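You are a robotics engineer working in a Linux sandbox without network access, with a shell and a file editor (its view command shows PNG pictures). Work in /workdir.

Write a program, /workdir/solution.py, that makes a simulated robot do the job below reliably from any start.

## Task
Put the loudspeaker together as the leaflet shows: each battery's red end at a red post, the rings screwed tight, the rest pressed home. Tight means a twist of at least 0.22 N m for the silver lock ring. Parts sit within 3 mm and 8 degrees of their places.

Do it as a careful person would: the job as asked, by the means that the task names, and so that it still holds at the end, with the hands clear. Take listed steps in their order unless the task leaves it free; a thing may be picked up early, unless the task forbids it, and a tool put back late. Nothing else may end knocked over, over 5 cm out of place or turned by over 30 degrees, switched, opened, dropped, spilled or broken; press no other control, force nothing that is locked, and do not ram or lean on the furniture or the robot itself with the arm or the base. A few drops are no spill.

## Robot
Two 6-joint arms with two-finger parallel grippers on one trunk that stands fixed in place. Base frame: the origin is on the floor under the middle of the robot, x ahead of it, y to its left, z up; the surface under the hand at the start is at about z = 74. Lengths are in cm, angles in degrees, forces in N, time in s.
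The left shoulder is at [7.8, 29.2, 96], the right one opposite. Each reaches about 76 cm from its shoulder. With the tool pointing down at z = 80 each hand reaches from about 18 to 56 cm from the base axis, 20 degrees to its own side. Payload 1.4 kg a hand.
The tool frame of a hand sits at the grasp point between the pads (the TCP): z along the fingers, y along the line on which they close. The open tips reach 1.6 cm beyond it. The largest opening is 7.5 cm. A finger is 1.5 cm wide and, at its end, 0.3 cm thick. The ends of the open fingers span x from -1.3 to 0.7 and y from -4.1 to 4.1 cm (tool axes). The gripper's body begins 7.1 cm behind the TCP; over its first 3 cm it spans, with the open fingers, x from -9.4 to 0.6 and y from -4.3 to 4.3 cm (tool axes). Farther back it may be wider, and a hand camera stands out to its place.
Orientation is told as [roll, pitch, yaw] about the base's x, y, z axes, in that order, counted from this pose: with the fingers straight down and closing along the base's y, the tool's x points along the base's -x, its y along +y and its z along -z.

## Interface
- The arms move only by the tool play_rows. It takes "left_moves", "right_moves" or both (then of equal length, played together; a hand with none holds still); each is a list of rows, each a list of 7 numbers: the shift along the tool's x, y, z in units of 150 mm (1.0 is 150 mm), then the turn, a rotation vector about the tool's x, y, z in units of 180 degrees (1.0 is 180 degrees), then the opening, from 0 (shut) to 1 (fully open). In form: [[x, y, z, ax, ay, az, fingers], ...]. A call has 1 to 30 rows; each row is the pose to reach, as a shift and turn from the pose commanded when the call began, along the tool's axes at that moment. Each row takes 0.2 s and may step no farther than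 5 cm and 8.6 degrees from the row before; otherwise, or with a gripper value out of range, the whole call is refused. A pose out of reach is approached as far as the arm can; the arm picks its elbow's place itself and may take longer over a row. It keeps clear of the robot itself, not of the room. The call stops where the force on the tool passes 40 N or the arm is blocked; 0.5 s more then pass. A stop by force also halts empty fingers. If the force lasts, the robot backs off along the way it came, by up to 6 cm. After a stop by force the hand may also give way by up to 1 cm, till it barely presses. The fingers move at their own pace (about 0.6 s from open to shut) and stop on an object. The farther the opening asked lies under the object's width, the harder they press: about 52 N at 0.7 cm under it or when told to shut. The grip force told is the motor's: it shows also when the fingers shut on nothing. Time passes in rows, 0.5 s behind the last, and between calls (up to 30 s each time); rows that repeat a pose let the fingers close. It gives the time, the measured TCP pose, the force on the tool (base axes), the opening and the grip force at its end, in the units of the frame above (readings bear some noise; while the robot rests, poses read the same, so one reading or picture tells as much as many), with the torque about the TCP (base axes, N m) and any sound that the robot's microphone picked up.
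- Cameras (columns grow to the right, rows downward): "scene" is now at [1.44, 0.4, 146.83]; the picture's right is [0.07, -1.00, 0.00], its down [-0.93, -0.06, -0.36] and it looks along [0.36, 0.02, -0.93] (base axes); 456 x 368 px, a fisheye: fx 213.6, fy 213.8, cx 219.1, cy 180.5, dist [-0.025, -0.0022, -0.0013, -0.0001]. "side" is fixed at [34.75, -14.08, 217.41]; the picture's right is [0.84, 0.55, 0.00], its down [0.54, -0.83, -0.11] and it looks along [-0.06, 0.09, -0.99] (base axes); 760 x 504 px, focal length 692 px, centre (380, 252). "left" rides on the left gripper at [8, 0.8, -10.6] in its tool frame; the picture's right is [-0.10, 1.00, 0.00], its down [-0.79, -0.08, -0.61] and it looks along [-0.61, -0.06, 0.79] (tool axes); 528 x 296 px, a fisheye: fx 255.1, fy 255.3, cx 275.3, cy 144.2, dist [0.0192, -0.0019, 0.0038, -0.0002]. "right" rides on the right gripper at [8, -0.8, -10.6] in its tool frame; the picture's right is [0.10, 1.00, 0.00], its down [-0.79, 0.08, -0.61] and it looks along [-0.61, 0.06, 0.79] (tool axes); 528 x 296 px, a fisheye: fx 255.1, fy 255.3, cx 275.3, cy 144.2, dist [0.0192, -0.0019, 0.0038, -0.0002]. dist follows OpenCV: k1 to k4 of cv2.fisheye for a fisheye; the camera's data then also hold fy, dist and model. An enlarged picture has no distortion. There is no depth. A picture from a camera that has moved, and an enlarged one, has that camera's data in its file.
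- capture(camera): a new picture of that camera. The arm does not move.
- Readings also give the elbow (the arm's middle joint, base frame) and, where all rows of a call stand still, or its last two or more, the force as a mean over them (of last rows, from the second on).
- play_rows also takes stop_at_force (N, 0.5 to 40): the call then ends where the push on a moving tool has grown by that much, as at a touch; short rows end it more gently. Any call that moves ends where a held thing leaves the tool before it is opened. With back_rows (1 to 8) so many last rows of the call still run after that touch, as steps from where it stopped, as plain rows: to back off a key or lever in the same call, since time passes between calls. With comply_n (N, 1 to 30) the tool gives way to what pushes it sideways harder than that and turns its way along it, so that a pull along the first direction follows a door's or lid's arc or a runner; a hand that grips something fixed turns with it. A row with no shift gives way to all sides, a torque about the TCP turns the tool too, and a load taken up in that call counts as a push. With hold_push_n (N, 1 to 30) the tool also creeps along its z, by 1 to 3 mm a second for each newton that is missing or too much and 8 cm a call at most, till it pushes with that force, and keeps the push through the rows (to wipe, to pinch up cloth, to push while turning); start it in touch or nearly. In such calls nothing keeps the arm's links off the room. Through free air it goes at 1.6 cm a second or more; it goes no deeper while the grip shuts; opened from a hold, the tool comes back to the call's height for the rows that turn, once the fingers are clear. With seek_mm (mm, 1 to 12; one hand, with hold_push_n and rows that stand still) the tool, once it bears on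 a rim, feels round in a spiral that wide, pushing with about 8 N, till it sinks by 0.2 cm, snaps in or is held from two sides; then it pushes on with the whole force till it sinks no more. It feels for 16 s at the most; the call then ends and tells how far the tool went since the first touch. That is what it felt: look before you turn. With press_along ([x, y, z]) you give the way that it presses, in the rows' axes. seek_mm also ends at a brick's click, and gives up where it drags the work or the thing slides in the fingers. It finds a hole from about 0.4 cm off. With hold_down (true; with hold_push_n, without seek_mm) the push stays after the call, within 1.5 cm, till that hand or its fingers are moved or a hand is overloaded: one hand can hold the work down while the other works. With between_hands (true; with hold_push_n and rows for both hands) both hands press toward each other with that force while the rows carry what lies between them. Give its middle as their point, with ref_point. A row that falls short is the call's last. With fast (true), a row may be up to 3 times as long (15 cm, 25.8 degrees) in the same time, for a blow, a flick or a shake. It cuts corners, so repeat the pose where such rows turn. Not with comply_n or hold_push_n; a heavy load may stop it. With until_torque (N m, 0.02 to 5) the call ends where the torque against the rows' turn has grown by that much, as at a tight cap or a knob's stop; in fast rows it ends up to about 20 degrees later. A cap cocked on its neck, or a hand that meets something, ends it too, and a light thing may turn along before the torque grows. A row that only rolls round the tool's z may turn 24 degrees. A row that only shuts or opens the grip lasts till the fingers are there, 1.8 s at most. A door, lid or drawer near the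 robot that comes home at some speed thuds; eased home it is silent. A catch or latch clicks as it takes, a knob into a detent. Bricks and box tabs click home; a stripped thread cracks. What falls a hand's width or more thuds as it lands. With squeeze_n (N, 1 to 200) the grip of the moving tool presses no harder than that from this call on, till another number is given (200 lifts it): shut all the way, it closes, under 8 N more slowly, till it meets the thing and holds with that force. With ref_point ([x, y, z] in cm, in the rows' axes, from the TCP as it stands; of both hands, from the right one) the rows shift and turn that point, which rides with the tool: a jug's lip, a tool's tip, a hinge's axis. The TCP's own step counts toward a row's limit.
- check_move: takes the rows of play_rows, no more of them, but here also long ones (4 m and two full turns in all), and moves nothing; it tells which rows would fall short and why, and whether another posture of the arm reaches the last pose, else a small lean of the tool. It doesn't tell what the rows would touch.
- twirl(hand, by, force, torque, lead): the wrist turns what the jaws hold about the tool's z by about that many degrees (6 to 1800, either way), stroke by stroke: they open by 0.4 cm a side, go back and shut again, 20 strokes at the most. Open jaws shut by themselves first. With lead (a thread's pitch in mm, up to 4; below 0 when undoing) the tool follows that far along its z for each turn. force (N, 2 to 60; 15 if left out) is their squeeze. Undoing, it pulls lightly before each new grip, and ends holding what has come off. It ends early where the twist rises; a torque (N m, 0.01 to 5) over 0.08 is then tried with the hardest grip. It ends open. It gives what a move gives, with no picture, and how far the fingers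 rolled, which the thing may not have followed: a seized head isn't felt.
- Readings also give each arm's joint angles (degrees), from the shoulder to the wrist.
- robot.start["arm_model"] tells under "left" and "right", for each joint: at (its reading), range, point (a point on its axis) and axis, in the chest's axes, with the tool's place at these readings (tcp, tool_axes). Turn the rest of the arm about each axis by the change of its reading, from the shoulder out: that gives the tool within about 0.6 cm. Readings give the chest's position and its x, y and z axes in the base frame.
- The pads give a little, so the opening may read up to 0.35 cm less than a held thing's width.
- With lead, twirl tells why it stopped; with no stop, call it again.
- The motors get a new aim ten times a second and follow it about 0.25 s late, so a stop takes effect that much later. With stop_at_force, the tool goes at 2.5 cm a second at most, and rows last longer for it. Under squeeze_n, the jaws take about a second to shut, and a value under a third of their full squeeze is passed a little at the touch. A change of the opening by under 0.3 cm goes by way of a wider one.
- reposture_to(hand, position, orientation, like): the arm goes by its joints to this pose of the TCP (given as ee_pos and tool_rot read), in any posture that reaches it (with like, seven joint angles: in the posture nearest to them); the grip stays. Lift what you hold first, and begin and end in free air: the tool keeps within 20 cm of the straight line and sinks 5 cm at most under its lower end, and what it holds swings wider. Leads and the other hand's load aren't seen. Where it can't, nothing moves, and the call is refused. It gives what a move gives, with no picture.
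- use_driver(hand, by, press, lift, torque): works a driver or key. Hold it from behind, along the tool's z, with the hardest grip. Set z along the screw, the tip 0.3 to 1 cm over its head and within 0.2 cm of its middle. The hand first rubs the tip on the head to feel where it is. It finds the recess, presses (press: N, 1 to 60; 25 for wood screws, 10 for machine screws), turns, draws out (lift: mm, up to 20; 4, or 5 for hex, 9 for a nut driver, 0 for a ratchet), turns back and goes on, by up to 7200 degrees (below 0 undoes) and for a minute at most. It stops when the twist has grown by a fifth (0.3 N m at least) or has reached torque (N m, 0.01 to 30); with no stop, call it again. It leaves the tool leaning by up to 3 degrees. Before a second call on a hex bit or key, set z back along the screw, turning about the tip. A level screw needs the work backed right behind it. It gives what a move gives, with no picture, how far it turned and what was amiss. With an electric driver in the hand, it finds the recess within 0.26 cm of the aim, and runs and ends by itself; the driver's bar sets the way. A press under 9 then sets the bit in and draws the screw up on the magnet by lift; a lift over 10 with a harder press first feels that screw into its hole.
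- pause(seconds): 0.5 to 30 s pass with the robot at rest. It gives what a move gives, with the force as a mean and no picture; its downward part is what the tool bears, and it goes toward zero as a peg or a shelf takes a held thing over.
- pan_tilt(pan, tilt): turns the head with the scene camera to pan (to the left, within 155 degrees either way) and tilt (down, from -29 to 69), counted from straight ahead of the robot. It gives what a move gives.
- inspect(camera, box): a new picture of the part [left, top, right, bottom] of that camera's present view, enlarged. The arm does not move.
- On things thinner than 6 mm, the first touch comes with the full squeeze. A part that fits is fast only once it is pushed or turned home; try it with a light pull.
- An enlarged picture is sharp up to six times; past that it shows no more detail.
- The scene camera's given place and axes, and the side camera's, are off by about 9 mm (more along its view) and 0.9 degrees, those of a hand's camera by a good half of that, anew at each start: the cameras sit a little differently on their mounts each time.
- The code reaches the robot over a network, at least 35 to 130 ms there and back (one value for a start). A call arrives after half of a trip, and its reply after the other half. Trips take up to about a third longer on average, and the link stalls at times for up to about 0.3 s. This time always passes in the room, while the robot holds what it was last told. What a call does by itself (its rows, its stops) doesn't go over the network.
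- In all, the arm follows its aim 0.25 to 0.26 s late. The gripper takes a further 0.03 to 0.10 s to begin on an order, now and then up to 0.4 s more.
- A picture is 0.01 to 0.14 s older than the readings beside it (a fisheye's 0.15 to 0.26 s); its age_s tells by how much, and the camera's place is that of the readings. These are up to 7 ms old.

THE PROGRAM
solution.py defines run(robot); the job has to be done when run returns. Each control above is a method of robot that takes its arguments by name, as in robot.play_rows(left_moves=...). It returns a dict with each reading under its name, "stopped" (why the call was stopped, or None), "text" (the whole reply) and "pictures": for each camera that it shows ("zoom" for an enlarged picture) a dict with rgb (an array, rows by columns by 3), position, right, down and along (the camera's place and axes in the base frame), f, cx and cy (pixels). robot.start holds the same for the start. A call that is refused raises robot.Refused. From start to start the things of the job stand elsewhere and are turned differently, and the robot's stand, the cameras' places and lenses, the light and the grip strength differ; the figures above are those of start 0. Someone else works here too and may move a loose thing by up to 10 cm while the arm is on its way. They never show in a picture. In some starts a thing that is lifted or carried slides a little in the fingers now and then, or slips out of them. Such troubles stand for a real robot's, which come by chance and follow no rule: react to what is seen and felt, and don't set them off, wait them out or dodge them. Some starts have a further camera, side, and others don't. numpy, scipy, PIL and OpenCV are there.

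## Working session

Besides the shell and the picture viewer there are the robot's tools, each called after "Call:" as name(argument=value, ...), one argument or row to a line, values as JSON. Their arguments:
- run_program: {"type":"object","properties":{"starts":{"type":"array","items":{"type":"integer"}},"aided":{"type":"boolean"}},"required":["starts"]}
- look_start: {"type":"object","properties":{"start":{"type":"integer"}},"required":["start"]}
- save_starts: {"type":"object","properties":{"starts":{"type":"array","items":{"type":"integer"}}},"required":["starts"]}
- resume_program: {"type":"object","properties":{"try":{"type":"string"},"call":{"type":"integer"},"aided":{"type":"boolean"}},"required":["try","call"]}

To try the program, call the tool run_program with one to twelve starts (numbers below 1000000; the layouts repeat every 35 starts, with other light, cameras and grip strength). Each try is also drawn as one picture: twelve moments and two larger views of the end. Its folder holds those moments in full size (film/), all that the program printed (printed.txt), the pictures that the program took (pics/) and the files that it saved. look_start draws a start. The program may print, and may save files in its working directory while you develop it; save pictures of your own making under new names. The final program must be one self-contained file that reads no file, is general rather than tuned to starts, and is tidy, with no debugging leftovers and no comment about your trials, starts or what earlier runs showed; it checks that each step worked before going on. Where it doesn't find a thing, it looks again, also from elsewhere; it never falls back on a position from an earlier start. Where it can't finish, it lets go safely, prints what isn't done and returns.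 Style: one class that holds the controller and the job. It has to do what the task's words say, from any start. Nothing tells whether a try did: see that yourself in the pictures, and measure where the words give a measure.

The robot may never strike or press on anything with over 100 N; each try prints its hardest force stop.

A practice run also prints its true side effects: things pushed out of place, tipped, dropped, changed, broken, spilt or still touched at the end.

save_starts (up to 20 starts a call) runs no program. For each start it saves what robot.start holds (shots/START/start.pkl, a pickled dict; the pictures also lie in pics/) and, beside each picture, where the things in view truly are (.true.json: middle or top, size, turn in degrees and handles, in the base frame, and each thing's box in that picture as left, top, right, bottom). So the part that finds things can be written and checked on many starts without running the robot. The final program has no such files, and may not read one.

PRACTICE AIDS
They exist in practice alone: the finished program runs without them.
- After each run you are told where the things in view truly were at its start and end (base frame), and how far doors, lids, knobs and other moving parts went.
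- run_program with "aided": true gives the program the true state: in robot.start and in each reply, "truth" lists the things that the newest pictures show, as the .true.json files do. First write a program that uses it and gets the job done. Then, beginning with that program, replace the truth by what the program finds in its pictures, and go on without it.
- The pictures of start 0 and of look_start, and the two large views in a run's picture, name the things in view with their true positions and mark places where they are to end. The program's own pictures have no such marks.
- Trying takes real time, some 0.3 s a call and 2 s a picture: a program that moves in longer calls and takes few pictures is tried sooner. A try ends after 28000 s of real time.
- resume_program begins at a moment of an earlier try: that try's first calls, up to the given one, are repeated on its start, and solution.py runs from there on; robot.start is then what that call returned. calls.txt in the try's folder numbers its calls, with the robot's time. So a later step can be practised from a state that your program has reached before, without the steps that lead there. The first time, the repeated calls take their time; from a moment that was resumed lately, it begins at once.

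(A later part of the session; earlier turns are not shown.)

```bash
cd /workdir && cat src/00*.py src/10_geometry.py src/20_vision.py
```

```text
"""Assembles the portable loudspeaker with two arms, guided by the head and hand cameras.

Lengths are in cm and angles in degrees.  A pose is a 4 x 4 matrix.
"""
from functools import lru_cache
from types import SimpleNamespace as Record

import cv2
import numpy as np
from scipy import ndimage
from scipy.optimize import least_squares
from scipy.spatial.transform import Rotation

X, Y, Z = np.eye(3)


# ---------------------------------------------------------------- poses

def turn(axis, degrees):
    """The pose that turns about an axis through the origin."""
    return twist(np.r_[0, 0, 0, unit(axis) * np.radians(degrees)])


def twist(six):
    """The pose of a shift and a rotation vector (radians)."""
    pose = np.eye(4)
    pose[:3, :3] = cv2.Rodrigues(np.array(six[3:], float))[0]
    pose[:3, 3] = six[:3]
    return pose


def untwist(pose):
    return np.r_[pose[:3, 3], Rotation.from_matrix(pose[:3, :3]).as_rotvec()]


def shift(*vector):
    pose = np.eye(4)
    pose[:3, 3] = np.ravel(vector)
    return pose


def inverse(pose):
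    back = np.eye(4)
    back[:3, :3] = pose[:3, :3].T
    back[:3, 3] = -pose[:3, 3] @ pose[:3, :3]
    return back


def apply(pose, points):
    return np.asarray(points, float) @ pose[:3, :3].T + pose[:3, 3]


def placed(pose, point):
    """The same orientation at another point."""
    return shift(np.asarray(point) - pose[:3, 3]) @ pose


def unit(vectors):
    vectors = np.asarray(vectors, float)
    return vectors / (np.linalg.norm(vectors, axis=-1, keepdims=True) + 1e-12)


def length(vector):
    return float(np.linalg.norm(vector))


def angle(a, b):
    return float(np.degrees(np.arccos(np.clip(unit(a) @ unit(b), -1, 1))))


def swing(a, b):
    """The least rotation that takes direction a to direction b."""
    axis = np.cross(a, b)
    if length(axis) < 1e-9:
        axis = np.cross(a, X if abs(unit(a)[0]) < 0.9 else Y)
    return turn(axis, angle(a, b))


def heading(vector):
    return float(np.degrees(np.arctan2(vector[1], vector[0])))


def wrap(degrees):
    return (degrees + 180) % 360 - 180


def apart(a, b):
    """Distance and angle between two poses."""
    six = untwist(inverse(a) @ b)
    return length(six[:3]), np.degrees(length(six[3:]))


def between(a, b, share):
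    return a @ twist(untwist(inverse(a) @ b) * share)


def thinned(points, gap):
    """One of the points from each cell of a grid."""
    _, first = np.unique(np.floor(points / gap) @ [1, 1e4, 1e8], return_index=True)
    return points[first]


def motion_about(point, six):
    """The pose that turns about a point and shifts it."""
    return shift(point + six[:3]) @ twist(np.r_[0, 0, 0, six[3:]]) @ shift(-point)


def motion_between(pivot, before, after):
    """Shift of a body's pivot and its turn, in outer axes."""
    return np.r_[apply(after, pivot) - apply(before, pivot), untwist(after @ inverse(before))[3:]]


def covariance(shifts, turns):
    return np.diag(np.r_[np.broadcast_to(shifts, 3), np.radians(np.broadcast_to(turns, 3))] ** 2)


# ---------------------------------------------------------------- solid models

VOXEL = 0.05
AIR, DARK, LIGHT, TEAL, BLUE, PURPLE, RED, ORANGE, YELLOW, METAL, GROUND = range(11)
PALETTE = np.array([(np.nan,) * 3, (55, 55, 55), (190, 190, 185), (25, 110, 110), (40, 65, 130), (100, 55, 150),
                    (185, 40, 35), (190, 100, 35), (215, 180, 50), (np.nan,) * 3, (175, 168, 150)], np.float32)


def lathe(colour, profile, at=(0, 0), core=(0, 0)):
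    """A solid whose (radius, z) profile runs round a point or a core rectangle. AIR cuts away."""
    return Record(colour=colour, profile=np.array(profile, float), at=np.array(at, float),
                  core=np.array(core, float))


def rod(colour, radius, low, high, at=(0, 0), bevel=0.0, core=(0, 0)):
    top = [(radius, high - bevel), (radius - bevel, high)] if bevel else [(radius, high)]
    return lathe(colour, [(radius, low)] + top, at, core)


def block(colour, size, low, high, at=(0, 0), corner=0.02, bevel=0.0):
    return rod(colour, corner, low, high, at, bevel, np.array(size) / 2 - corner)


def outline(solid):
    """Mesh edges of one solid: ends, the normals of the two faces, and whether it is a crease."""
    steps = 12 if solid.profile[:, 0].max() > 0.7 else 5 if solid.profile[:, 0].max() > 0.1 else 1
    corners = [(1, 1), (-1, 1), (-1, -1), (1, -1)]
    count = steps + 1 if solid.core.any() else steps
    bearing = np.concatenate([(k + np.arange(count) / steps) * np.pi / 2 for k in range(4)])
    hub = solid.at + np.repeat(corners, count, axis=0) * solid.core
    radius, z = solid.profile.T
    grid = np.empty((len(bearing), len(z), 3))
    grid[..., :2] = hub[:, None] + np.c_[np.cos(bearing), np.sin(bearing)][:, None] * radius[:, None]
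    grid[..., 2] = z
    slope = np.vstack([(1, 0), unit(np.diff(solid.profile, axis=0)), (-1, 0)])
    middle = (bearing + np.r_[bearing[1:], 2 * np.pi]) / 2
    face = np.empty((len(bearing), len(slope), 3))
    face[..., :2] = np.c_[np.cos(middle), np.sin(middle)][:, None] * slope[:, 1:]
    face[..., 2] = -slope[:, 0]
    if solid.colour == AIR:
        face = -face
    rings = grid, np.roll(grid, -1, 0), face[:, :-1], face[:, 1:]
    ribs = grid[:, :-1], grid[:, 1:], face[:, 1:-1], np.roll(face, 1, 0)[:, 1:-1]
    start, end, one, other = (np.vstack([a.reshape(-1, 3), b.reshape(-1, 3)]) for a, b in zip(rings, ribs))
    return start, end, one, other, np.sum(one * other, 1) < 0.85


def build_shape(solids, spacing=0.12, frame=np.eye(4)):
    """Voxels, edge samples and surface points of solids that are given in `frame`."""
    start, end, one, other, crease = map(np.concatenate, zip(*map(outline, solids)))
    low = start.min(0) - 0.3
    voxels = np.zeros(np.ceil((start.max(0) + 0.3 - low) / VOXEL).astype(int), np.uint8)
    x, y, z = (low[k] + (np.arange(voxels.shape[k]) + 0.5) * VOXEL for k in range(3))
    for solid in solids:
        dx = np.abs(x - solid.at[0])[:, None] - solid.core[0]
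        dy = np.abs(y - solid.at[1])[None, :] - solid.core[1]
        distance = np.hypot(dx.clip(0), dy.clip(0)) + np.maximum(dx, dy).clip(None, 0)
        radius = np.interp(z, solid.profile[:, 1], solid.profile[:, 0], -99, -99)
        for k in np.flatnonzero(radius > -99):
            voxels[distance <= radius[k], k] = solid.colour
    shape = Record(voxels=voxels, into=shift(-low) @ inverse(frame))

    span = np.linalg.norm(end - start, axis=1)
    counts = np.ceil(span / spacing).astype(int)
    edge = np.repeat(np.arange(len(span)), counts)
    share = np.concatenate([(np.arange(n) + 0.5) / n for n in counts if n])[:, None]
    points = apply(frame, start[edge] * (1 - share) + end[edge] * share)
    around = unit(np.argwhere(np.ones((4, 4, 4))) - 1.5)
    free = colours_at(shape, points[:, None] + 0.1 * around) == AIR
    keep = (free.mean(1) > 0.1) & (free.mean(1) < 0.95)
    rotation = frame[:3, :3].T
    shape.edge, shape.share = edge[keep], share[keep]
    shape.points = points[keep]
    shape.clear = shape.points + 0.07 * unit(free[keep] @ around)
    shape.tangents = unit(end - start)[shape.edge] @ rotation
    shape.faces = one[shape.edge] @ rotation, other[shape.edge] @ rotation
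    shape.crease = crease[shape.edge]
    shape.weights = (span / counts.clip(1))[shape.edge]

    skin = (np.argwhere((voxels > 0) & ~ndimage.binary_erosion(voxels > 0)) + 0.5) * VOXEL
    shape.skin, shape.specks = (apply(inverse(shape.into), thinned(skin, gap)) for gap in (0.1, 0.35))
    shape.low, shape.high = shape.points.min(0), shape.points.max(0)
    shape.middle, shape.radius = (shape.low + shape.high) / 2, length(shape.high - shape.low) / 2
    return shape


def colours_at(shape, points):
    cell = (apply(shape.into, points) / VOXEL).astype(np.int32)
    size = shape.voxels.shape
    return shape.voxels[tuple(cell[..., k].clip(0, size[k] - 1) for k in range(3))]


def cast(shape, origins, directions):
    """The colour that each ray (in the shape's frame) meets first; AIR where it meets nothing."""
    ends = (np.array([shape.low - 0.1, shape.high + 0.1])[:, None] - origins) / (directions + 1e-9)
    near, far = ends.min(0).max(1).clip(0), ends.max(0).min(1)
    found = np.zeros(len(directions), np.uint8)
    rays = np.flatnonzero(far > near)
    origins = np.broadcast_to(origins, directions.shape)
    while len(rays):
        depth = near[rays, None] + np.arange(16) * 0.08
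        met = colours_at(shape, origins[rays, None] + depth[..., None] * directions[rays, None])
        found[rays] = met[np.arange(len(rays)), (met > 0).argmax(1)]
        near[rays] += 16 * 0.08
        rays = rays[(found[rays] == AIR) & (near[rays] < far[rays])]
    return found


def contrast_scale(rgb):
    """Colours on a scale on which edges between dark faces count as much as those between light ones."""
    logs = np.log(rgb + 40)
    grey = logs.mean(-1, keepdims=True)
    return grey + 1.6 * (logs - grey)


def colours_behind(bodies, points, eye, backdrop):
    """The colour seen at each point, taking the bodies in their order."""
    found = np.full(len(points), AIR, np.uint8)
    for shape, pose in bodies:
        rays = np.flatnonzero(found == AIR)
        local = apply(inverse(pose), points[rays])
        directions = unit(local - apply(inverse(pose), eye))
        found[rays] = cast(shape, local - 0.3 * directions, directions)
    return np.where(found == AIR, backdrop, found)


def visible_edges(bodies, eye, screens=(), backdrop=GROUND):
    """Edge samples of (shape, pose) bodies seen from `eye`, with the change of colour across each."""
    seen = []
    for shape, pose in bodies:
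        sight = apply(inverse(pose), eye) - shape.points
        one, other = (np.sum(sight * face, 1) > 0 for face in shape.faces)
        index = np.flatnonzero((one != other) | (shape.crease & one))
        all_bodies = [(shape, pose)] + [body for body in [*bodies[::-1], *screens] if body[1] is not pose]
        for screen, place in all_bodies:
            local = apply(inverse(place) @ pose, shape.clear[index])
            index = index[cast(screen, local, unit(apply(inverse(place), eye) - local)) == AIR]
        points, tangents = apply(pose, shape.points[index]), shape.tangents[index] @ pose[:3, :3].T
        across = 0.08 * unit(np.cross(tangents, points - eye))
        after, before = (contrast_scale(PALETTE[colours_behind(all_bodies, points + side * across, eye, backdrop)])
                         for side in (1, -1))
        change = np.nan_to_num(after - before)
        change = unit(change) * (np.linalg.norm(change, axis=1, keepdims=True) > 0.5)
        seen.append((points, tangents, shape.weights[index], change.astype(np.float32)))
    return tuple(map(np.concatenate, zip(*seen)))


# ---------------------------------------------------------------- fitting models to pictures

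def edge_source(bodies, screens=(), backdrop=GROUND):
    """A function that gives the visible edges for an eye, worked out anew only when the eye has moved."""
    known = []

    def edges_at(eye):
        if not known or length(eye - known[0]) > 0.02 * length(eye - apply(bodies[0][1], bodies[0][0].middle)):
            known[:] = eye, visible_edges(bodies, eye, screens, backdrop)
        return known[1]
    return edges_at


def make_view(rgb, f, centre, pose):
    """A pinhole picture; `pose` has the picture's right, down and along as its axes."""
    return Record(image=rgb.astype(np.float32), f=f, centre=np.array(centre, float), pose=pose,
                  usable=np.ones(rgb.shape[:2], np.float32), blurred={})


def view_of(picture):
    pose = shift(picture['position'])
    pose[:3, :3] = Rotation.from_matrix(np.c_[picture['right'], picture['down'], picture['along']]).as_matrix()
    return make_view(picture['rgb'], picture['f'], (picture['cx'] - 0.5, picture['cy'] - 0.5), pose)


def seen_from(view, pose):
    """The same picture with another camera pose and a mask of its own."""
    return Record(**{**vars(view), 'pose': pose, 'usable': view.usable.copy()})


def zoom_box(lens, direction, half_angle, least):
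    """The part of a fisheye's picture that lies round a direction given in the camera's axes."""
    size = np.array(lens['rgb'].shape[1::-1])
    middle = [lens['cx'], lens['cy']] + lens['f'] * np.radians(angle(direction, Z)) * unit(direction[:2])
    half = np.minimum(max(lens['f'] * half_angle, least / 2), size / 2)
    middle = middle.clip(half, size - half)
    return [int(edge) for edge in (*(middle - half), *(middle + half))]


def project(view, points):
    local = apply(inverse(view.pose), points)
    return view.f * local[..., :2] / local[..., 2:].clip(0.5) + view.centre


def sight_lines(view, pixels):
    flat = (np.asarray(pixels, float) - view.centre) / view.f
    return unit(np.concatenate([flat, np.ones_like(flat[..., :1])], -1) @ view.pose[:3, :3].T)


def sample(image, pixels, outside=None):
    """Bilinear samples at a 2-d array of pixels."""
    border = cv2.BORDER_REPLICATE if outside is None else cv2.BORDER_CONSTANT
    return cv2.remap(image, pixels.astype(np.float32), None, cv2.INTER_LINEAR, borderMode=border,
                     borderValue=outside or 0)


def contrast_image(view, blur):
    """The picture blurred and on the contrast scale, worked out once for each blur."""
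    blur = round(blur * 4) / 4
    if blur not in view.blurred:
        view.blurred[blur] = contrast_scale(cv2.GaussianBlur(view.image, (0, 0), blur))
    return view.blurred[blur]


def project_edges(view, edges):
    """The usable edge samples with their pixels and normals in the picture."""
    points, tangents, weights, _ = edges
    pixels = project(view, points)
    along = project(view, points + 0.01 * tangents) - pixels
    keep = sample(view.usable, pixels[None], 0)[0] > 0.99 if len(points) else np.zeros(0, bool)
    return keep, pixels[keep], unit(along[keep])[:, ::-1] * [1, -1], weights[keep]


def nearest_edges(image, pixels, normals, changes, reach):
    """Offset (px) and contrast of the likeliest picture edge along each normal."""
    steps = np.arange(-np.ceil(2 * reach) - 2, np.ceil(2 * reach) + 2.1, 0.5)
    lines = pixels[:, None] + steps[:, None] * normals[:, None]
    aside = normals[:, None, ::-1] * [1.5, -1.5]
    colours = sum(sample(image, lines + k * aside) for k in (-1, 0, 1)) / 3
    change = colours[:, 2:] - colours[:, :-2]
    slope = np.sqrt(np.einsum('nkc,nkc->nk', change, change)) + 1e-6
    likeness = np.einsum('nkc,nc->nk', change, changes) / slope + ~changes.any(1, keepdims=True)
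    slope *= (0.5 + 2.5 * likeness).clip(0.01, 1)
    before, here, after, steps = slope[:, :-2], slope[:, 1:-1], slope[:, 2:], steps[2:-2]
    merit = ((here >= before) & (here > after)) * here / (here + 0.08) * np.exp(-0.5 * (steps / reach) ** 2)
    best = np.arange(len(pixels)), merit.argmax(1)
    before, here, after = before[best], here[best], after[best]
    offset = steps[best[1]] + 0.25 * ((after - before) / (2 * here - before - after + 1e-6)).clip(-1, 1)
    return offset, here * (merit[best] > 0)


def fit_pose(view, edges_at, pose, spread, reach=0.15, pivot=(0, 0, 0), prior=None):
    """Moves a model till its edges lie on the picture's.

    `edges_at(eye)` gives the edge samples in the model's frame, `spread` the covariance of `prior`
    (shifts and turns about `pivot`, in the view's outer axes) and `reach` how far `pose` may be off.
    The result tells the pose, the share of the edges that were found and the information matrix.
    """
    prior = pose if prior is None else prior
    stiffness = np.linalg.inv(spread)
    scale = view.f / length(apply(pose, pivot) - view.pose[:3, 3])
    result = Record(pose=pose, support=0.0, merit=0.0, seen=0.0, information=0 * stiffness)
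    reaches = np.geomspace(max(reach * scale, 2.0), 1.0, 4)
    for reach in np.r_[reaches, 1.0]:
        image = contrast_image(view, max(0.7, reach / 4))
        points, tangents, weights, changes = edges_at(apply(inverse(pose), view.pose[:3, 3]))
        for _ in range(3):
            edges = apply(pose, points), tangents @ pose[:3, :3].T, weights, changes
            keep, pixels, normals, lengths = project_edges(view, edges)
            if keep.sum() < 12:
                return result
            offset, contrast = nearest_edges(image, pixels, normals, changes[keep], reach)
            spots, centre = edges[0][keep], apply(pose, pivot)
            local = apply(inverse(view.pose), spots)
            pull = np.c_[normals, -np.sum(normals * local[:, :2], 1) / local[:, 2]] * view.f / local[:, 2:]
            pull = pull @ view.pose[:3, :3].T
            jacobian = np.c_[pull, np.cross(spots - centre, pull)]
            strength = contrast ** 2 / (contrast ** 2 + 0.04 ** 2)
            drift = motion_between(pivot, prior, pose)
            step = np.zeros(6)
            for _ in range(4):
                agree = 1 / (1 + ((offset - jacobian @ step) / (0.7 * reach)) ** 2)
                weighted = jacobian.T * (lengths * strength * agree ** 2 * 3 / reach ** 2)
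                step = np.linalg.solve(weighted @ jacobian + stiffness, weighted @ offset - stiffness @ drift)
            pose = motion_about(centre, step) @ pose
    support = float(strength / (1 + (offset / 1.5) ** 4) @ lengths / lengths.sum())
    return Record(pose=pose, support=support, merit=support - 0.05 * np.log(1 + drift @ stiffness @ drift / 6),
                  seen=float(lengths.sum()), information=weighted @ jacobian)


def look_at(view, point, radius, step):
    """The view turned to face `point` and resampled to `step` cm a pixel there."""
    line = point - view.pose[:3, 3]
    pose = placed(swing(view.pose[:3, 2], line) @ view.pose, view.pose[:3, 3])
    half = int(radius / step)
    patch = make_view(np.zeros((2 * half + 1,) * 2 + (3,)), length(line) / step, (half, half), pose)
    grid = np.stack(np.meshgrid(*[np.arange(2 * half + 1)] * 2), -1)
    pixels = project(view, pose[:3, 3] + 10 * sight_lines(patch, grid))
    patch.image = sample(cv2.GaussianBlur(view.image, (0, 0), max(0.3, 0.4 * view.f / patch.f)), pixels)
    patch.usable = sample(view.usable, pixels, 0)
    return patch


def edge_maps(patch):
    """How strongly each pixel looks like an edge: for eight lines of the normal, then for 16 ways to the light."""
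    image = contrast_image(patch, 0.7)
    dx, dy = (cv2.Sobel(image, cv2.CV_32F, k, 1 - k) / 8 for k in (1, 0))
    maps = np.empty((3, 8) + image.shape[:2], np.float32)
    for k, bearing in enumerate(np.arange(8, dtype=np.float32) * np.pi / 8):
        across = dx * np.cos(bearing) + dy * np.sin(bearing)
        along = np.linalg.norm(dy * np.cos(bearing) - dx * np.sin(bearing), axis=2)
        rise = across.sum(2) / np.sqrt(np.float32(3))
        for kind, (slope, half) in enumerate([(np.linalg.norm(across, axis=2), 0.05), (rise, 0.12), (-rise, 0.12)]):
            slope = (slope - 0.7 * along).clip(0)
            slope = cv2.GaussianBlur(slope / (slope + half), (0, 0), 0.6)
            maps[kind, k] = np.where(patch.usable > 0.99, slope - 0.6 * cv2.blur(slope, (9, 9)), 0.05) * (1 + (kind > 0))
    return maps.reshape(24, *image.shape[:2])


def slide(maps, layers, pixels, weights, margin):
    """The weighted sum of maps[layer] under a set of pixels, for every shift up to `margin`."""
    padded = np.pad(maps, [(0, 0), (margin, margin), (margin, margin)])
    total = np.zeros((2 * margin + 1,) * 2, np.float32)
    pixels = np.rint(pixels).astype(int).clip(0, maps.shape[1] - 1)
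    for layer, (x, y), weight in zip(layers, pixels, weights.astype(np.float32)):
        total += weight * padded[layer, y:y + 2 * margin + 1, x:x + 2 * margin + 1]
    return total


def slide_edges(patch, maps, edges, margin):
    """Mean edge response of a model for every shift of its picture."""
    points, tangents, weights, changes = edges
    skip = len(points) // 500 + 1
    pixels = project(patch, points[::skip])
    along = project(patch, points[::skip] + 0.01 * tangents[::skip]) - pixels
    bearing, rise = np.rint(np.arctan2(-along[:, 0], along[:, 1]) * 8 / np.pi).astype(int), changes[::skip].sum(1)
    layers = np.where(np.abs(rise) > 1.2, 8 + (bearing + 8 * (rise < 0)) % 16, bearing % 8)
    return slide(maps, layers, pixels, weights[::skip] / weights[::skip].sum(), margin)


def moved_edges(edges_at, pose, eye):
    points, tangents, weights, changes = edges_at(apply(inverse(pose), eye))
    return apply(pose, points), tangents @ pose[:3, :3].T, weights, changes


def search_pose(view, edges_at, poses, pivot, radius, doubt, step):
    """The best of some poses, each also swung about the camera by up to `doubt` cm at the pivot."""
    eye = view.pose[:3, 3]
    patch = look_at(view, apply(poses[0], pivot), radius + doubt, step)
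    maps, margin = edge_maps(patch), int(doubt / step)
    found = []
    for pose in poses:
        scores = slide_edges(patch, maps, moved_edges(edges_at, pose, eye), margin)
        row, column = np.unravel_index(scores.argmax(), scores.shape)
        line = sight_lines(patch, patch.centre + [column - margin, row - margin])
        found.append((scores.max(), shift(eye) @ swing(patch.pose[:3, 2], line) @ shift(-eye) @ pose))
    return [pose for _, pose in sorted(found, key=lambda item: -item[0])]cat: 'src/00*.py': No such file or directory
```

```bash
cd /workdir && cat src/25_gripper.py src/28_arm.py src/30_parts.py
```

```text
# ---------------------------------------------------------------- the gripper's shape

FINGER_OUTLINE = np.array([(0.65, 2.03, -4.21), (0.64, 0.755, -1.14), (0.62, 0.283, 1.55), (0.62, 0.13, 1.62),
                           (0.54, 0.01, 1.616), (-0.47, 0.006, 1.593), (-1.745, 0.007, 0.18), (-4.4, 0.185, -2.75)])
FINGER_SECTIONS = [(1.62, -0.47, 0.63, 0.3), (-1.14, -2.95, 0.65, 0.76), (-5.6, -7.0, 0.7, 2.65)]


def finger_edges(opening):
    """Edge samples of the fingers' outline as the hand's camera sees it."""
    points, tangents = [], []
    for side in (1, -1):
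        corners = (FINGER_OUTLINE + [0, opening / 2, 0]) * [1, side, 1]
        for a, b in zip(corners, corners[1:]):
            count = int(length(b - a) / 0.12) + 2
            points.append(a + (np.arange(count)[:, None] + 0.5) / count * (b - a))
            tangents.append(np.tile(unit(b - a), (count, 1)))
    points = np.vstack(points)
    return points, np.vstack(tangents), np.full(len(points), 0.12), np.zeros((len(points), 3), np.float32)


def box_corners(xs, ys, zs):
    return np.array([(x, y, z) for x in xs for y in ys for z in zs], float)


def gripper_pieces(opening):
    """Convex pieces, as corners in the tool frame: two tips, two finger roots and the slide."""
    pieces = []
    for sections in zip(FINGER_SECTIONS, FINGER_SECTIONS[1:]):
        for side in (1, -1):
            pieces.append(np.vstack([box_corners((back, front), side * (opening / 2 + np.array([0, thick])), [z])
                                     for z, back, front, thick in sections]))
    half = max(4.6, opening / 2 + 2.8)
    return pieces + [box_corners((-9.4, 0.9), (-half, half), (-5.5, -9.5))]


def mask_convex(view, pieces, margin):
    """Marks what convex pieces cover, and `margin` pixels round them, as unusable."""
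    for corners in pieces:
        hull = cv2.convexHull(project(view, corners).clip(-9000, 9000).astype(np.int32))
        cv2.fillConvexPoly(view.usable, hull, 0)
        cv2.polylines(view.usable, [hull], True, 0, 2 * margin + 1)


CAMERA_BOX = box_corners((6.6, 9.4), (-2.1, 2.1), (-9.2, -12.2))
HAND_CORNERS = np.vstack([CAMERA_BOX, gripper_pieces(7.5)[-1], box_corners((-8, -0.5), (-3.5, 3.5), [-21]),
                          box_corners([0], (-4, 4), [1.6])])


def filled(corners, gap):
    """Points on the sides of a box with eight corners, about `gap` apart."""
    grid = corners.reshape(2, 2, 2, 3)
    counts = [int(np.linalg.norm(np.diff(grid, axis=k), axis=-1).max() / gap) + 2 for k in range(3)]
    blends = [np.c_[np.linspace(1, 0, n), np.linspace(0, 1, n)] for n in counts]
    points = np.einsum('ai,bj,ck,ijkd->abcd', *blends, grid)
    side = np.ones(counts, bool)
    side[1:-1, 1:-1, 1:-1] = False
    return points[side]


@lru_cache(None)
def gripper_points(narrow, wide):
    """Points on the fingertips and on the rest of the hand while the jaws move between two openings."""
    tips, rest = [], [filled(gripper_pieces(wide)[-1], 2.0), filled(CAMERA_BOX, 1.5),
                      filled(box_corners((-8, -0.5), (-3.5, 3.5), (-10, -21)), 3.6),
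                      np.linspace((1, 0, -11), (6.5, 0, -11), 5)]
    for side in (1, -1):
        for z in np.arange(1.62, -5.6, -0.3):
            back, front, thick = (np.interp(-z, *np.array(FINGER_SECTIONS).T[[0, k]] * [[-1], [1]]) for k in (1, 2, 3))
            xs = np.linspace(back, front, 4 if z > 1.5 else 3)
            if z > -1.2:
                tips += [(x, side * (wide / 2 + thick), z) for x in xs]
                tips += [(x, side * narrow / 2, z) for x in (xs if z > 1.5 else (back, front))]
            elif round(z / 0.3) % 2:
                rest.append([(x, side * y, z) for x in xs for y in (narrow / 2, wide / 2 + thick)])
    return np.array(tips), np.vstack(rest)


def depth_in_finger(points):
    """How far points lie inside the outline of a finger's face."""
    x, z = points[..., 0], points[..., 2]
    return np.minimum(np.minimum(0.63 - x, 1.6 - z), 0.744 * (x + 0.47) + 0.668 * (1.6 - z))


# ---------------------------------------------------------------- the arms

SIDES = {'left': 1, 'right': -1}
TOOL_DOWN = np.diag([-1.0, 1, -1, 1])
WRIST = np.array([-4.4, 0, -16.63])
LINKS = [((6, 0, 96), Z), ((2, 0, 0), Y), ((0, 0, 26.4), Y), ((24.5, 0, 6), Y), ((0, 0, -7.4), X), ((0, 0, 0), Z)]
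JOINT_LOW = np.array([-100, -80, -68, -176, -86, -116])
JOINT_HIGH = np.array([100, 110, 80, -4, 86, 116])


def joint_frames(hand, joints):
    """The frame behind each joint, and last the tool's, for one set of angles or a stack of them."""
    pose, frames = shift(0, 30 * SIDES[hand], 0), []
    for (link, axis), joint in zip(LINKS, np.radians(joints).T):
        cross = np.zeros((4, 4))
        cross[:3, :3] = np.cross(np.eye(3), axis)
        pose = pose @ (shift(link) + np.multiply.outer(np.sin(joint), cross)
                       + np.multiply.outer(1 - np.cos(joint), cross @ cross))
        frames.append(pose)
    return frames + [pose @ TOOL_DOWN @ shift(-WRIST)]


def forward(hand, joints):
    return joint_frames(hand, joints)[-1]


def solve_joints(hand, tools):
    """Joint angles for a tool pose or a stack of them; the elbow reads too straight where out of reach."""
    wrist = tools[..., :3, 3] + tools[..., :3, :3] @ WRIST - [6, 30 * SIDES[hand], 96]
    pan = np.arctan2(wrist[..., 1], wrist[..., 0])
    axes, cos, sin = tools[..., :3, :3] * [-1, 1, -1], np.cos(pan)[..., None], np.sin(pan)[..., None]
    out, across = cos * axes[..., 0, :] + sin * axes[..., 1, :], cos * axes[..., 1, :] - sin * axes[..., 0, :]
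    pitch = np.arctan2(out[..., 2], axes[..., 2, 2])
    roll, spin = -np.arcsin(across[..., 2].clip(-1, 1)), np.arctan2(across[..., 0], across[..., 1])
    x = np.hypot(wrist[..., 0], wrist[..., 1]) - 2 + 7.4 * np.sin(pitch)
    z = wrist[..., 2] + 7.4 * np.cos(pitch)
    upper, fore = 26.4, np.hypot(24.5, 6)
    bend = np.arccos(((x * x + z * z - upper ** 2 - fore ** 2) / (2 * upper * fore)).clip(-1, 1))
    shoulder = np.arctan2(x, z) - np.arctan2(fore * np.sin(bend), upper + fore * np.cos(bend))
    elbow = bend - np.arctan2(24.5, 6)
    return np.degrees(np.stack([pan, shoulder, elbow, pitch - shoulder - elbow, roll, spin], -1))


def read_joints(reply, hand):
    """The joint angles of a reply, refined by the tool's place, which is told more finely."""
    told, side = reply[hand + '_joint angles'], SIDES[hand]
    joints = np.array([-side * told[0], told[1], told[3] - 90, told[4] - 90, side * (told[5] - 90), side * told[6]])
    point = forward(hand, joints)[:3, 3]
    effects = np.radians(jacobian(hand, joints, point)[:3])
    return joints + effects.T @ np.linalg.solve(effects @ effects.T + 0.01 * np.eye(3), reply[hand + '_ee_pos'] - point)


def tool_attitude(yaw, tilt, roll=0.0):
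    """The tool facing `yaw`, its fingers swung forward by `tilt` from straight down."""
    return turn(Z, yaw) @ turn(Y, -tilt) @ turn(X, roll) @ TOOL_DOWN


# What is unknown about an arm: joint offsets, sag under its weight, the place of its base, and a
# remainder (shift and turn of the tool) that holds only near the present posture.
OFFSET, SAG, BASE, REMAINDER = slice(0, 6), slice(6, 12), slice(12, 15), slice(15, 21)
ERROR_SPREAD = np.r_[1.5, 1.5, 2, 3, 3, 3, 0, 0.5, 0.5, 1, 1, 0.5, 1.2, 1.2, 0.4, [0.16] * 3, [0.008] * 3]
STIFFNESS = np.radians([80, 80, 80, 10, 10, 10])
LEARNING = np.array([0.4, 0.3, 0.3, 0.7, 0.7, 0.7])
RUN_UP = np.array([0.3, 0.85, 0.6, 0.65, 0.65, 0.65])


def burden(joints):
    """The weight that each joint bears, in rough shares."""
    shoulder, elbow, pitch = np.radians(np.cumsum(joints[..., 1:4], -1)).T
    roll, spin = np.radians(joints[..., 4:]).T
    return np.array([0 * spin, np.sin(shoulder), np.cos(elbow), -np.sin(pitch), -np.sin(roll) * np.cos(pitch),
                     np.sin(pitch) * np.sin(spin)]).T


def friction(joints):
    """How far each joint trails its command."""
    return np.array([0.28, 0.6, 0.5, 0.55, 0.5, 0.5]) + np.array([0, 1.0, 0.25, 0, 0, 0]) * np.abs(burden(joints))


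def joint_errors(arm, joints):
    return arm.errors[OFFSET] + arm.errors[SAG] * burden(joints)


def true_joints(arm):
    return arm.joints + joint_errors(arm, arm.joints)


def true_tool(arm):
    tool = shift(arm.errors[BASE]) @ forward(arm.name, true_joints(arm))
    return motion_about(tool[:3, 3], arm.errors[REMAINDER]) @ tool


def true_joints_for(arm, tool):
    return solve_joints(arm.name, shift(-arm.errors[BASE]) @ motion_about(tool[:3, 3], -arm.errors[REMAINDER]) @ tool)


def read_joints_for(arm, tool):
    true = true_joints_for(arm, tool)
    return true - joint_errors(arm, true - joint_errors(arm, true - arm.errors[OFFSET]))


def swung_up(arm, tool, height):
    """The pose from which the shoulder alone lowers the tool by `height` to `tool`."""
    motion = jacobian(arm.name, true_joints_for(arm, tool), tool[:3, 3] - arm.errors[BASE])[:, 1]
    return motion_about(tool[:3, 3], motion * height / motion[2]) @ tool


def jacobian(hand, joints, point):
    """Shift of a point on the tool (cm) and the tool's turn for each radian of each joint."""
    frames = joint_frames(hand, joints)
    axes = [frame[:3, :3] @ axis for frame, (_, axis) in zip(frames, LINKS)]
    return np.array([np.r_[np.cross(axis, point - frame[:3, 3]), axis] for frame, axis in zip(frames, axes)]).T


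def joint_effects(arm, point):
    return np.radians(jacobian(arm.name, true_joints(arm), point - arm.errors[BASE]))


def error_effects(arm, point):
    """How each of an arm's errors shifts and turns the hand about a point."""
    per_degree = joint_effects(arm, point)
    remainder = np.eye(6)
    remainder[:3, 3:] = np.cross(np.eye(3), point - true_tool(arm)[:3, 3]).T
    return np.hstack([per_degree, per_degree * burden(arm.joints), np.eye(6, 3), remainder])


def fewest_joints(effects, miss):
    """Joint steps that remove most of a miss (in tolerances), leaving coarse or needless joints alone."""
    scatter = np.array([0.07, 0.2, 0.35, 0.06, 0.06, 0.08])
    best = np.inf, None
    for choice in range(1, 64):
        used = (choice >> np.arange(6)) % 2 == 1
        step = np.zeros(6)
        step[used] = np.linalg.solve(effects[:, used].T @ effects[:, used] + 0.15 * np.eye(used.sum()),
                                     effects[:, used].T @ miss)
        cost = length(miss - effects @ step) ** 2 + length(effects * scatter * used) ** 2 * 0.5
        best = min(best, (cost + 0.15 * step @ step + 0.03 * used.sum(), step), key=lambda item: item[0])
    return best[1]


# ---------------------------------------------------------------- the kit

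TABLE, MAT = 74.0, 75.1
BAY, COLLAR, DECK = 6.62, 7.1, 3.6
PINS = [(2.47, 9.97), (2.47, -9.97)]
PEGS = [(1.71, 1.8), (0.61, -1.8)]
SHAFT, PORT, TWEETER_HOLES = (-1.4, 0), (1.4, 0), [(0, 2.75), (0, -2.75)]


def case_solids():
    solids = [block(DARK, (5.97, 24.52), 0, 0.38, corner=0.5), block(DARK, (5.97, 21), 0.38, 2.38, corner=0.5),
              block(AIR, (5.44, 20.47), 0.38, 2.38, corner=0.24)]
    for side, pin, peg in zip((1, -1), PINS, PEGS):
        bay = (0, side * BAY)
        solids += [block(DARK, (3.53, 0.33), 0.38, 2.84, (0, side * 11.4)),
                   block(DARK, (2.52, 7.08), 0.38, 1.02, bay), block(AIR, (2.02, 6.58), 0.38, 1.02, bay),
                   block(DARK, (4.02, 0.54), 0.38, 0.78, (0, side * 1.8)), rod(LIGHT, 0.24, 0.78, 1.5, peg, 0.1),
                   rod(DARK, 0.5, 0.38, 2.38, pin), rod(DARK, 0.195, 2.38, 3.02, pin, 0.1)]
        for end in (1, -1):
            solids += [block(METAL, (1.2, 0.22), 1.02, 1.89, (0, side * BAY + end * 3.4)),
                       block(LIGHT, (0.586, 2.775), 0, 0.325, (end * 3.353, side * 11.458)),
                       block(LIGHT, (2.2, 0.586), 0, 0.325, (end * 1.96, side * 12.553))]
    return solids


def baffle_solids():
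    solids = [lathe(TEAL, [(0.48, 0), (0.55, 0.07), (0.55, 1.13), (0.48, 1.2)], core=(2.45, 9.95))]
    for at in (0, COLLAR), (0, -COLLAR):
        solids += [rod(TEAL, 2.366, 1.2, 2.0, at, 0.07), lathe(AIR, [(2.12, 0), (2.12, 1.93), (2.19, 2.001)], at)]
    for radius, places in (0.8, TWEETER_HOLES + [PORT]), (0.324, [SHAFT]), (0.23, PINS):
        solids += [lathe(AIR, [(radius, 0), (radius, 1.13), (radius + 0.07, 1.201)], at) for at in places]
    return solids


def board_solids():
    return [block(BLUE, (4.4, 5.0), 0, 0.16, corner=0.285), *(rod(AIR, 0.25, 0, 0.16, at) for at in PEGS),
            block(METAL, (1.38, 1.38), 0.16, 1.39, SHAFT), rod(METAL, 0.293, 1.39, 4.0, SHAFT, 0.08),
            rod(METAL, 0.32, 0.16, 0.91, (-0.5, 1.8)), rod(METAL, 0.32, 0.16, 0.91, (-1.4, 1.8)),
            block(DARK, (0.98, 0.98), 0.16, 0.23, (0.5, 0))]


SOLIDS = {
    'case': case_solids(),
    'battery': [rod(METAL, 0.767, 0.03, 0.15), rod(PURPLE, 0.9, 0.1, 4.85), rod(RED, 0.9, 4.85, 6.3),
                rod(METAL, 0.767, 6.25, 6.33), rod(METAL, 0.34, 6.3, 6.5)],
    'board': board_solids(),
    'baffle': baffle_solids(),
    'woofer': [lathe(METAL, [(1.17, 0), (1.25, 0.08), (1.25, 0.8)]),
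               lathe(DARK, [(1.33, 0.8), (2.1, 1.65), (2.1, 1.97), (2.35, 1.971), (2.35, 2.53), (2.28, 2.6)]),
               rod(AIR, 1.97, 2.41, 2.6), rod(YELLOW, 1.59, 2.3, 2.41)],
    'ring': [rod(METAL, 2.8, 0, 1.9, bevel=0.07),
             lathe(AIR, [(2.53, 0), (2.53, 1.3), (2.14, 1.301), (2.14, 1.54), (2.41, 1.541), (2.41, 1.9)])],
    'grille': [lathe(DARK, [(2.27, 0), (2.35, 0.08), (2.35, 0.9), (2.25, 1.0)])],
    'tweeter': [lathe(DARK, [(0.7, 0), (0.8, 0.1), (0.8, 1.0)]), rod(ORANGE, 1.15, 1.0, 1.9, bevel=0.08),
                rod(DARK, 0.743, 1.8, 1.9)],
    'tube': [lathe(LIGHT, [(0.72, 0), (0.8, 0.08), (0.8, 1.42), (1.0, 1.421), (1.0, 2.2)]),
             lathe(AIR, [(0.59, 0), (0.59, 2.04), (0.75, 2.201)])],
    'knob': [rod(YELLOW, 0.88, 0, 1.5, bevel=0.1), rod(AIR, 0.32, 0, 1.1)],
    'bumper': [block(ORANGE, (5.8, 1.6), 0, 3.2, corner=0.42), block(AIR, (3.7, 0.45), 0, 2.6)],
}


@lru_cache(None)
def shape_of(kind):
    return build_shape(SOLIDS[kind], 0.2 if kind in ('case', 'baffle') else 0.1)


def hold(width, centre, reach, closing=Y, bearings=(0,), cost=0.0):
    """Two opposite patches that the pads can pinch; `reach` is their half size, across and along."""
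    frames = [shift(centre) @ turn(Z, bearing) @ swing(Y, closing) for bearing in bearings]
    return Record(width=width, frames=frames, reach=reach, cost=cost)


def part(seats, entry, holds, spins=36, rests=(0, 180), let_go=0.0, push=18.0, presses=(), twist=2.0):
    """`entry` and `let_go` are heights over the seat: where the part first meets the kit and from where it
    may be pushed home after release.  `rests` are the tilts at which it can lie, `spins` its symmetry."""
    return Record(seats=seats, entry=entry, holds=holds, rests=rests, let_go=let_go, push=push, presses=presses, twist=twist,
                  spins=np.array([turn(Z, 360 * k / spins) for k in range(spins)]))


def press(point, opening=0.0, closing=None):
    """A place where the two fingertips push a part home, and the line they must then lie on, if any."""
    return Record(point=np.array(point, float), opening=opening, closing=closing)


ALL_ROUND, BOTH_WAYS = range(0, 360, 15), (0, 180)
PARTS = {
    'battery': part([shift(0, y, 1.3) @ turn(X, 90) @ shift(0, 0, -3.25) for y in (BAY, -BAY)], 1.5,
                    [hold(1.8, (0, 0, 3.25), (0, 1.2)), hold(6.5, (0, 0, 3.25), (0.5, 0.5), Z, BOTH_WAYS, 3)],
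                    rests=(90,), let_go=0.8, push=3, presses=[press((0, 0.83, 3.25), 0.7, X)]),
    'board': part([shift(0, 0, 0.8)], 0.75, [hold(0.59, (*SHAFT, 2.8), (0, 1.1), bearings=ALL_ROUND)],
                  spins=1, rests=(0,)),
    'baffle': part([shift(0, 0, 2.4)], 2.4,
                   [hold(4.73, (0, y, 1.6), (0, 0.33), bearings=ALL_ROUND, cost=1) for y in (COLLAR, -COLLAR)]
                   + [hold(6.0, (0, 0, 0.6), (0.8, 0.5), bearings=(90, 270))], spins=1, rests=(0,), twist=0.4,
                   presses=[press((0.8, y, 1.2)) for y in (4.1, -4.1)]),
    'woofer': part([shift(0, y, 2.5) for y in (COLLAR, -COLLAR)], 1.0,
                   [hold(4.7, (0, 0, 2.26), (0, 0.28)), hold(2.5, (0, 0, 0.42), (0, 0.35), cost=2)],
                   rests=(0, 59, 180), let_go=0.25, presses=[press((0, 0, 2.6), 4.0)]),
    'ring': part([shift(0, y, 3.8) for y in (COLLAR, -COLLAR)], 1.3, [hold(5.6, (0, 0, 0.95), (0, 0.85))], push=5),
    'grille': part([shift(0, y, 5.33) for y in (COLLAR, -COLLAR)], 0.4, [hold(4.7, (0, 0, 0.5), (0, 0.4))],
                   presses=[press((0, 0, 1.0), 2.0)]),
    'tweeter': part([shift(*at, DECK - 1.0) for at in TWEETER_HOLES], 1.0,
                    [hold(2.3, (0, 0, 1.42), (0, 0.4)), hold(1.9, (0, 0, 0.95), (0.5, 0.5), Z, BOTH_WAYS, 2)],
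                    rests=(0, 70, 180), let_go=0.5, presses=[press((0, 0, 1.9), 1.5)]),
    'tube': part([shift(*PORT, DECK - 1.42)], 1.42,
                 [hold(2.0, (0, 0, 1.8), (0, 0.38)), hold(2.2, (0, 0, 1.1), (0.55, 0.55), Z, BOTH_WAYS, 2)],
                 rests=(0, 81, 180), let_go=0.8, presses=[press((0, 0, 2.2), 1.45)]),
    'knob': part([shift(*SHAFT, 3.75)], 1.05,
                 [hold(1.76, (0, 0, 0.72), (0, 0.65)), hold(1.5, (0, 0, 0.75), (0.5, 0.5), Z, BOTH_WAYS, 2)],
                 rests=(0, 90, 180), let_go=0.5, presses=[press((0, 0, 1.5), 0.3)]),
    'bumper': part([shift(0, y, 0.4) for y in (11.4, -11.4)], 2.45,
                   [hold(1.6, (0, 0, 1.6), (2.4, 1.5)), hold(5.8, (0, 0, 1.6), (0.4, 1.5), X, cost=0.5),
                    hold(3.2, (0, 0, 1.6), (2.4, 0.7), Z, BOTH_WAYS, 1)],
                   spins=2, rests=(0, 90, 180), let_go=1.5, presses=[press((0, 0, 3.2))]),
}
```

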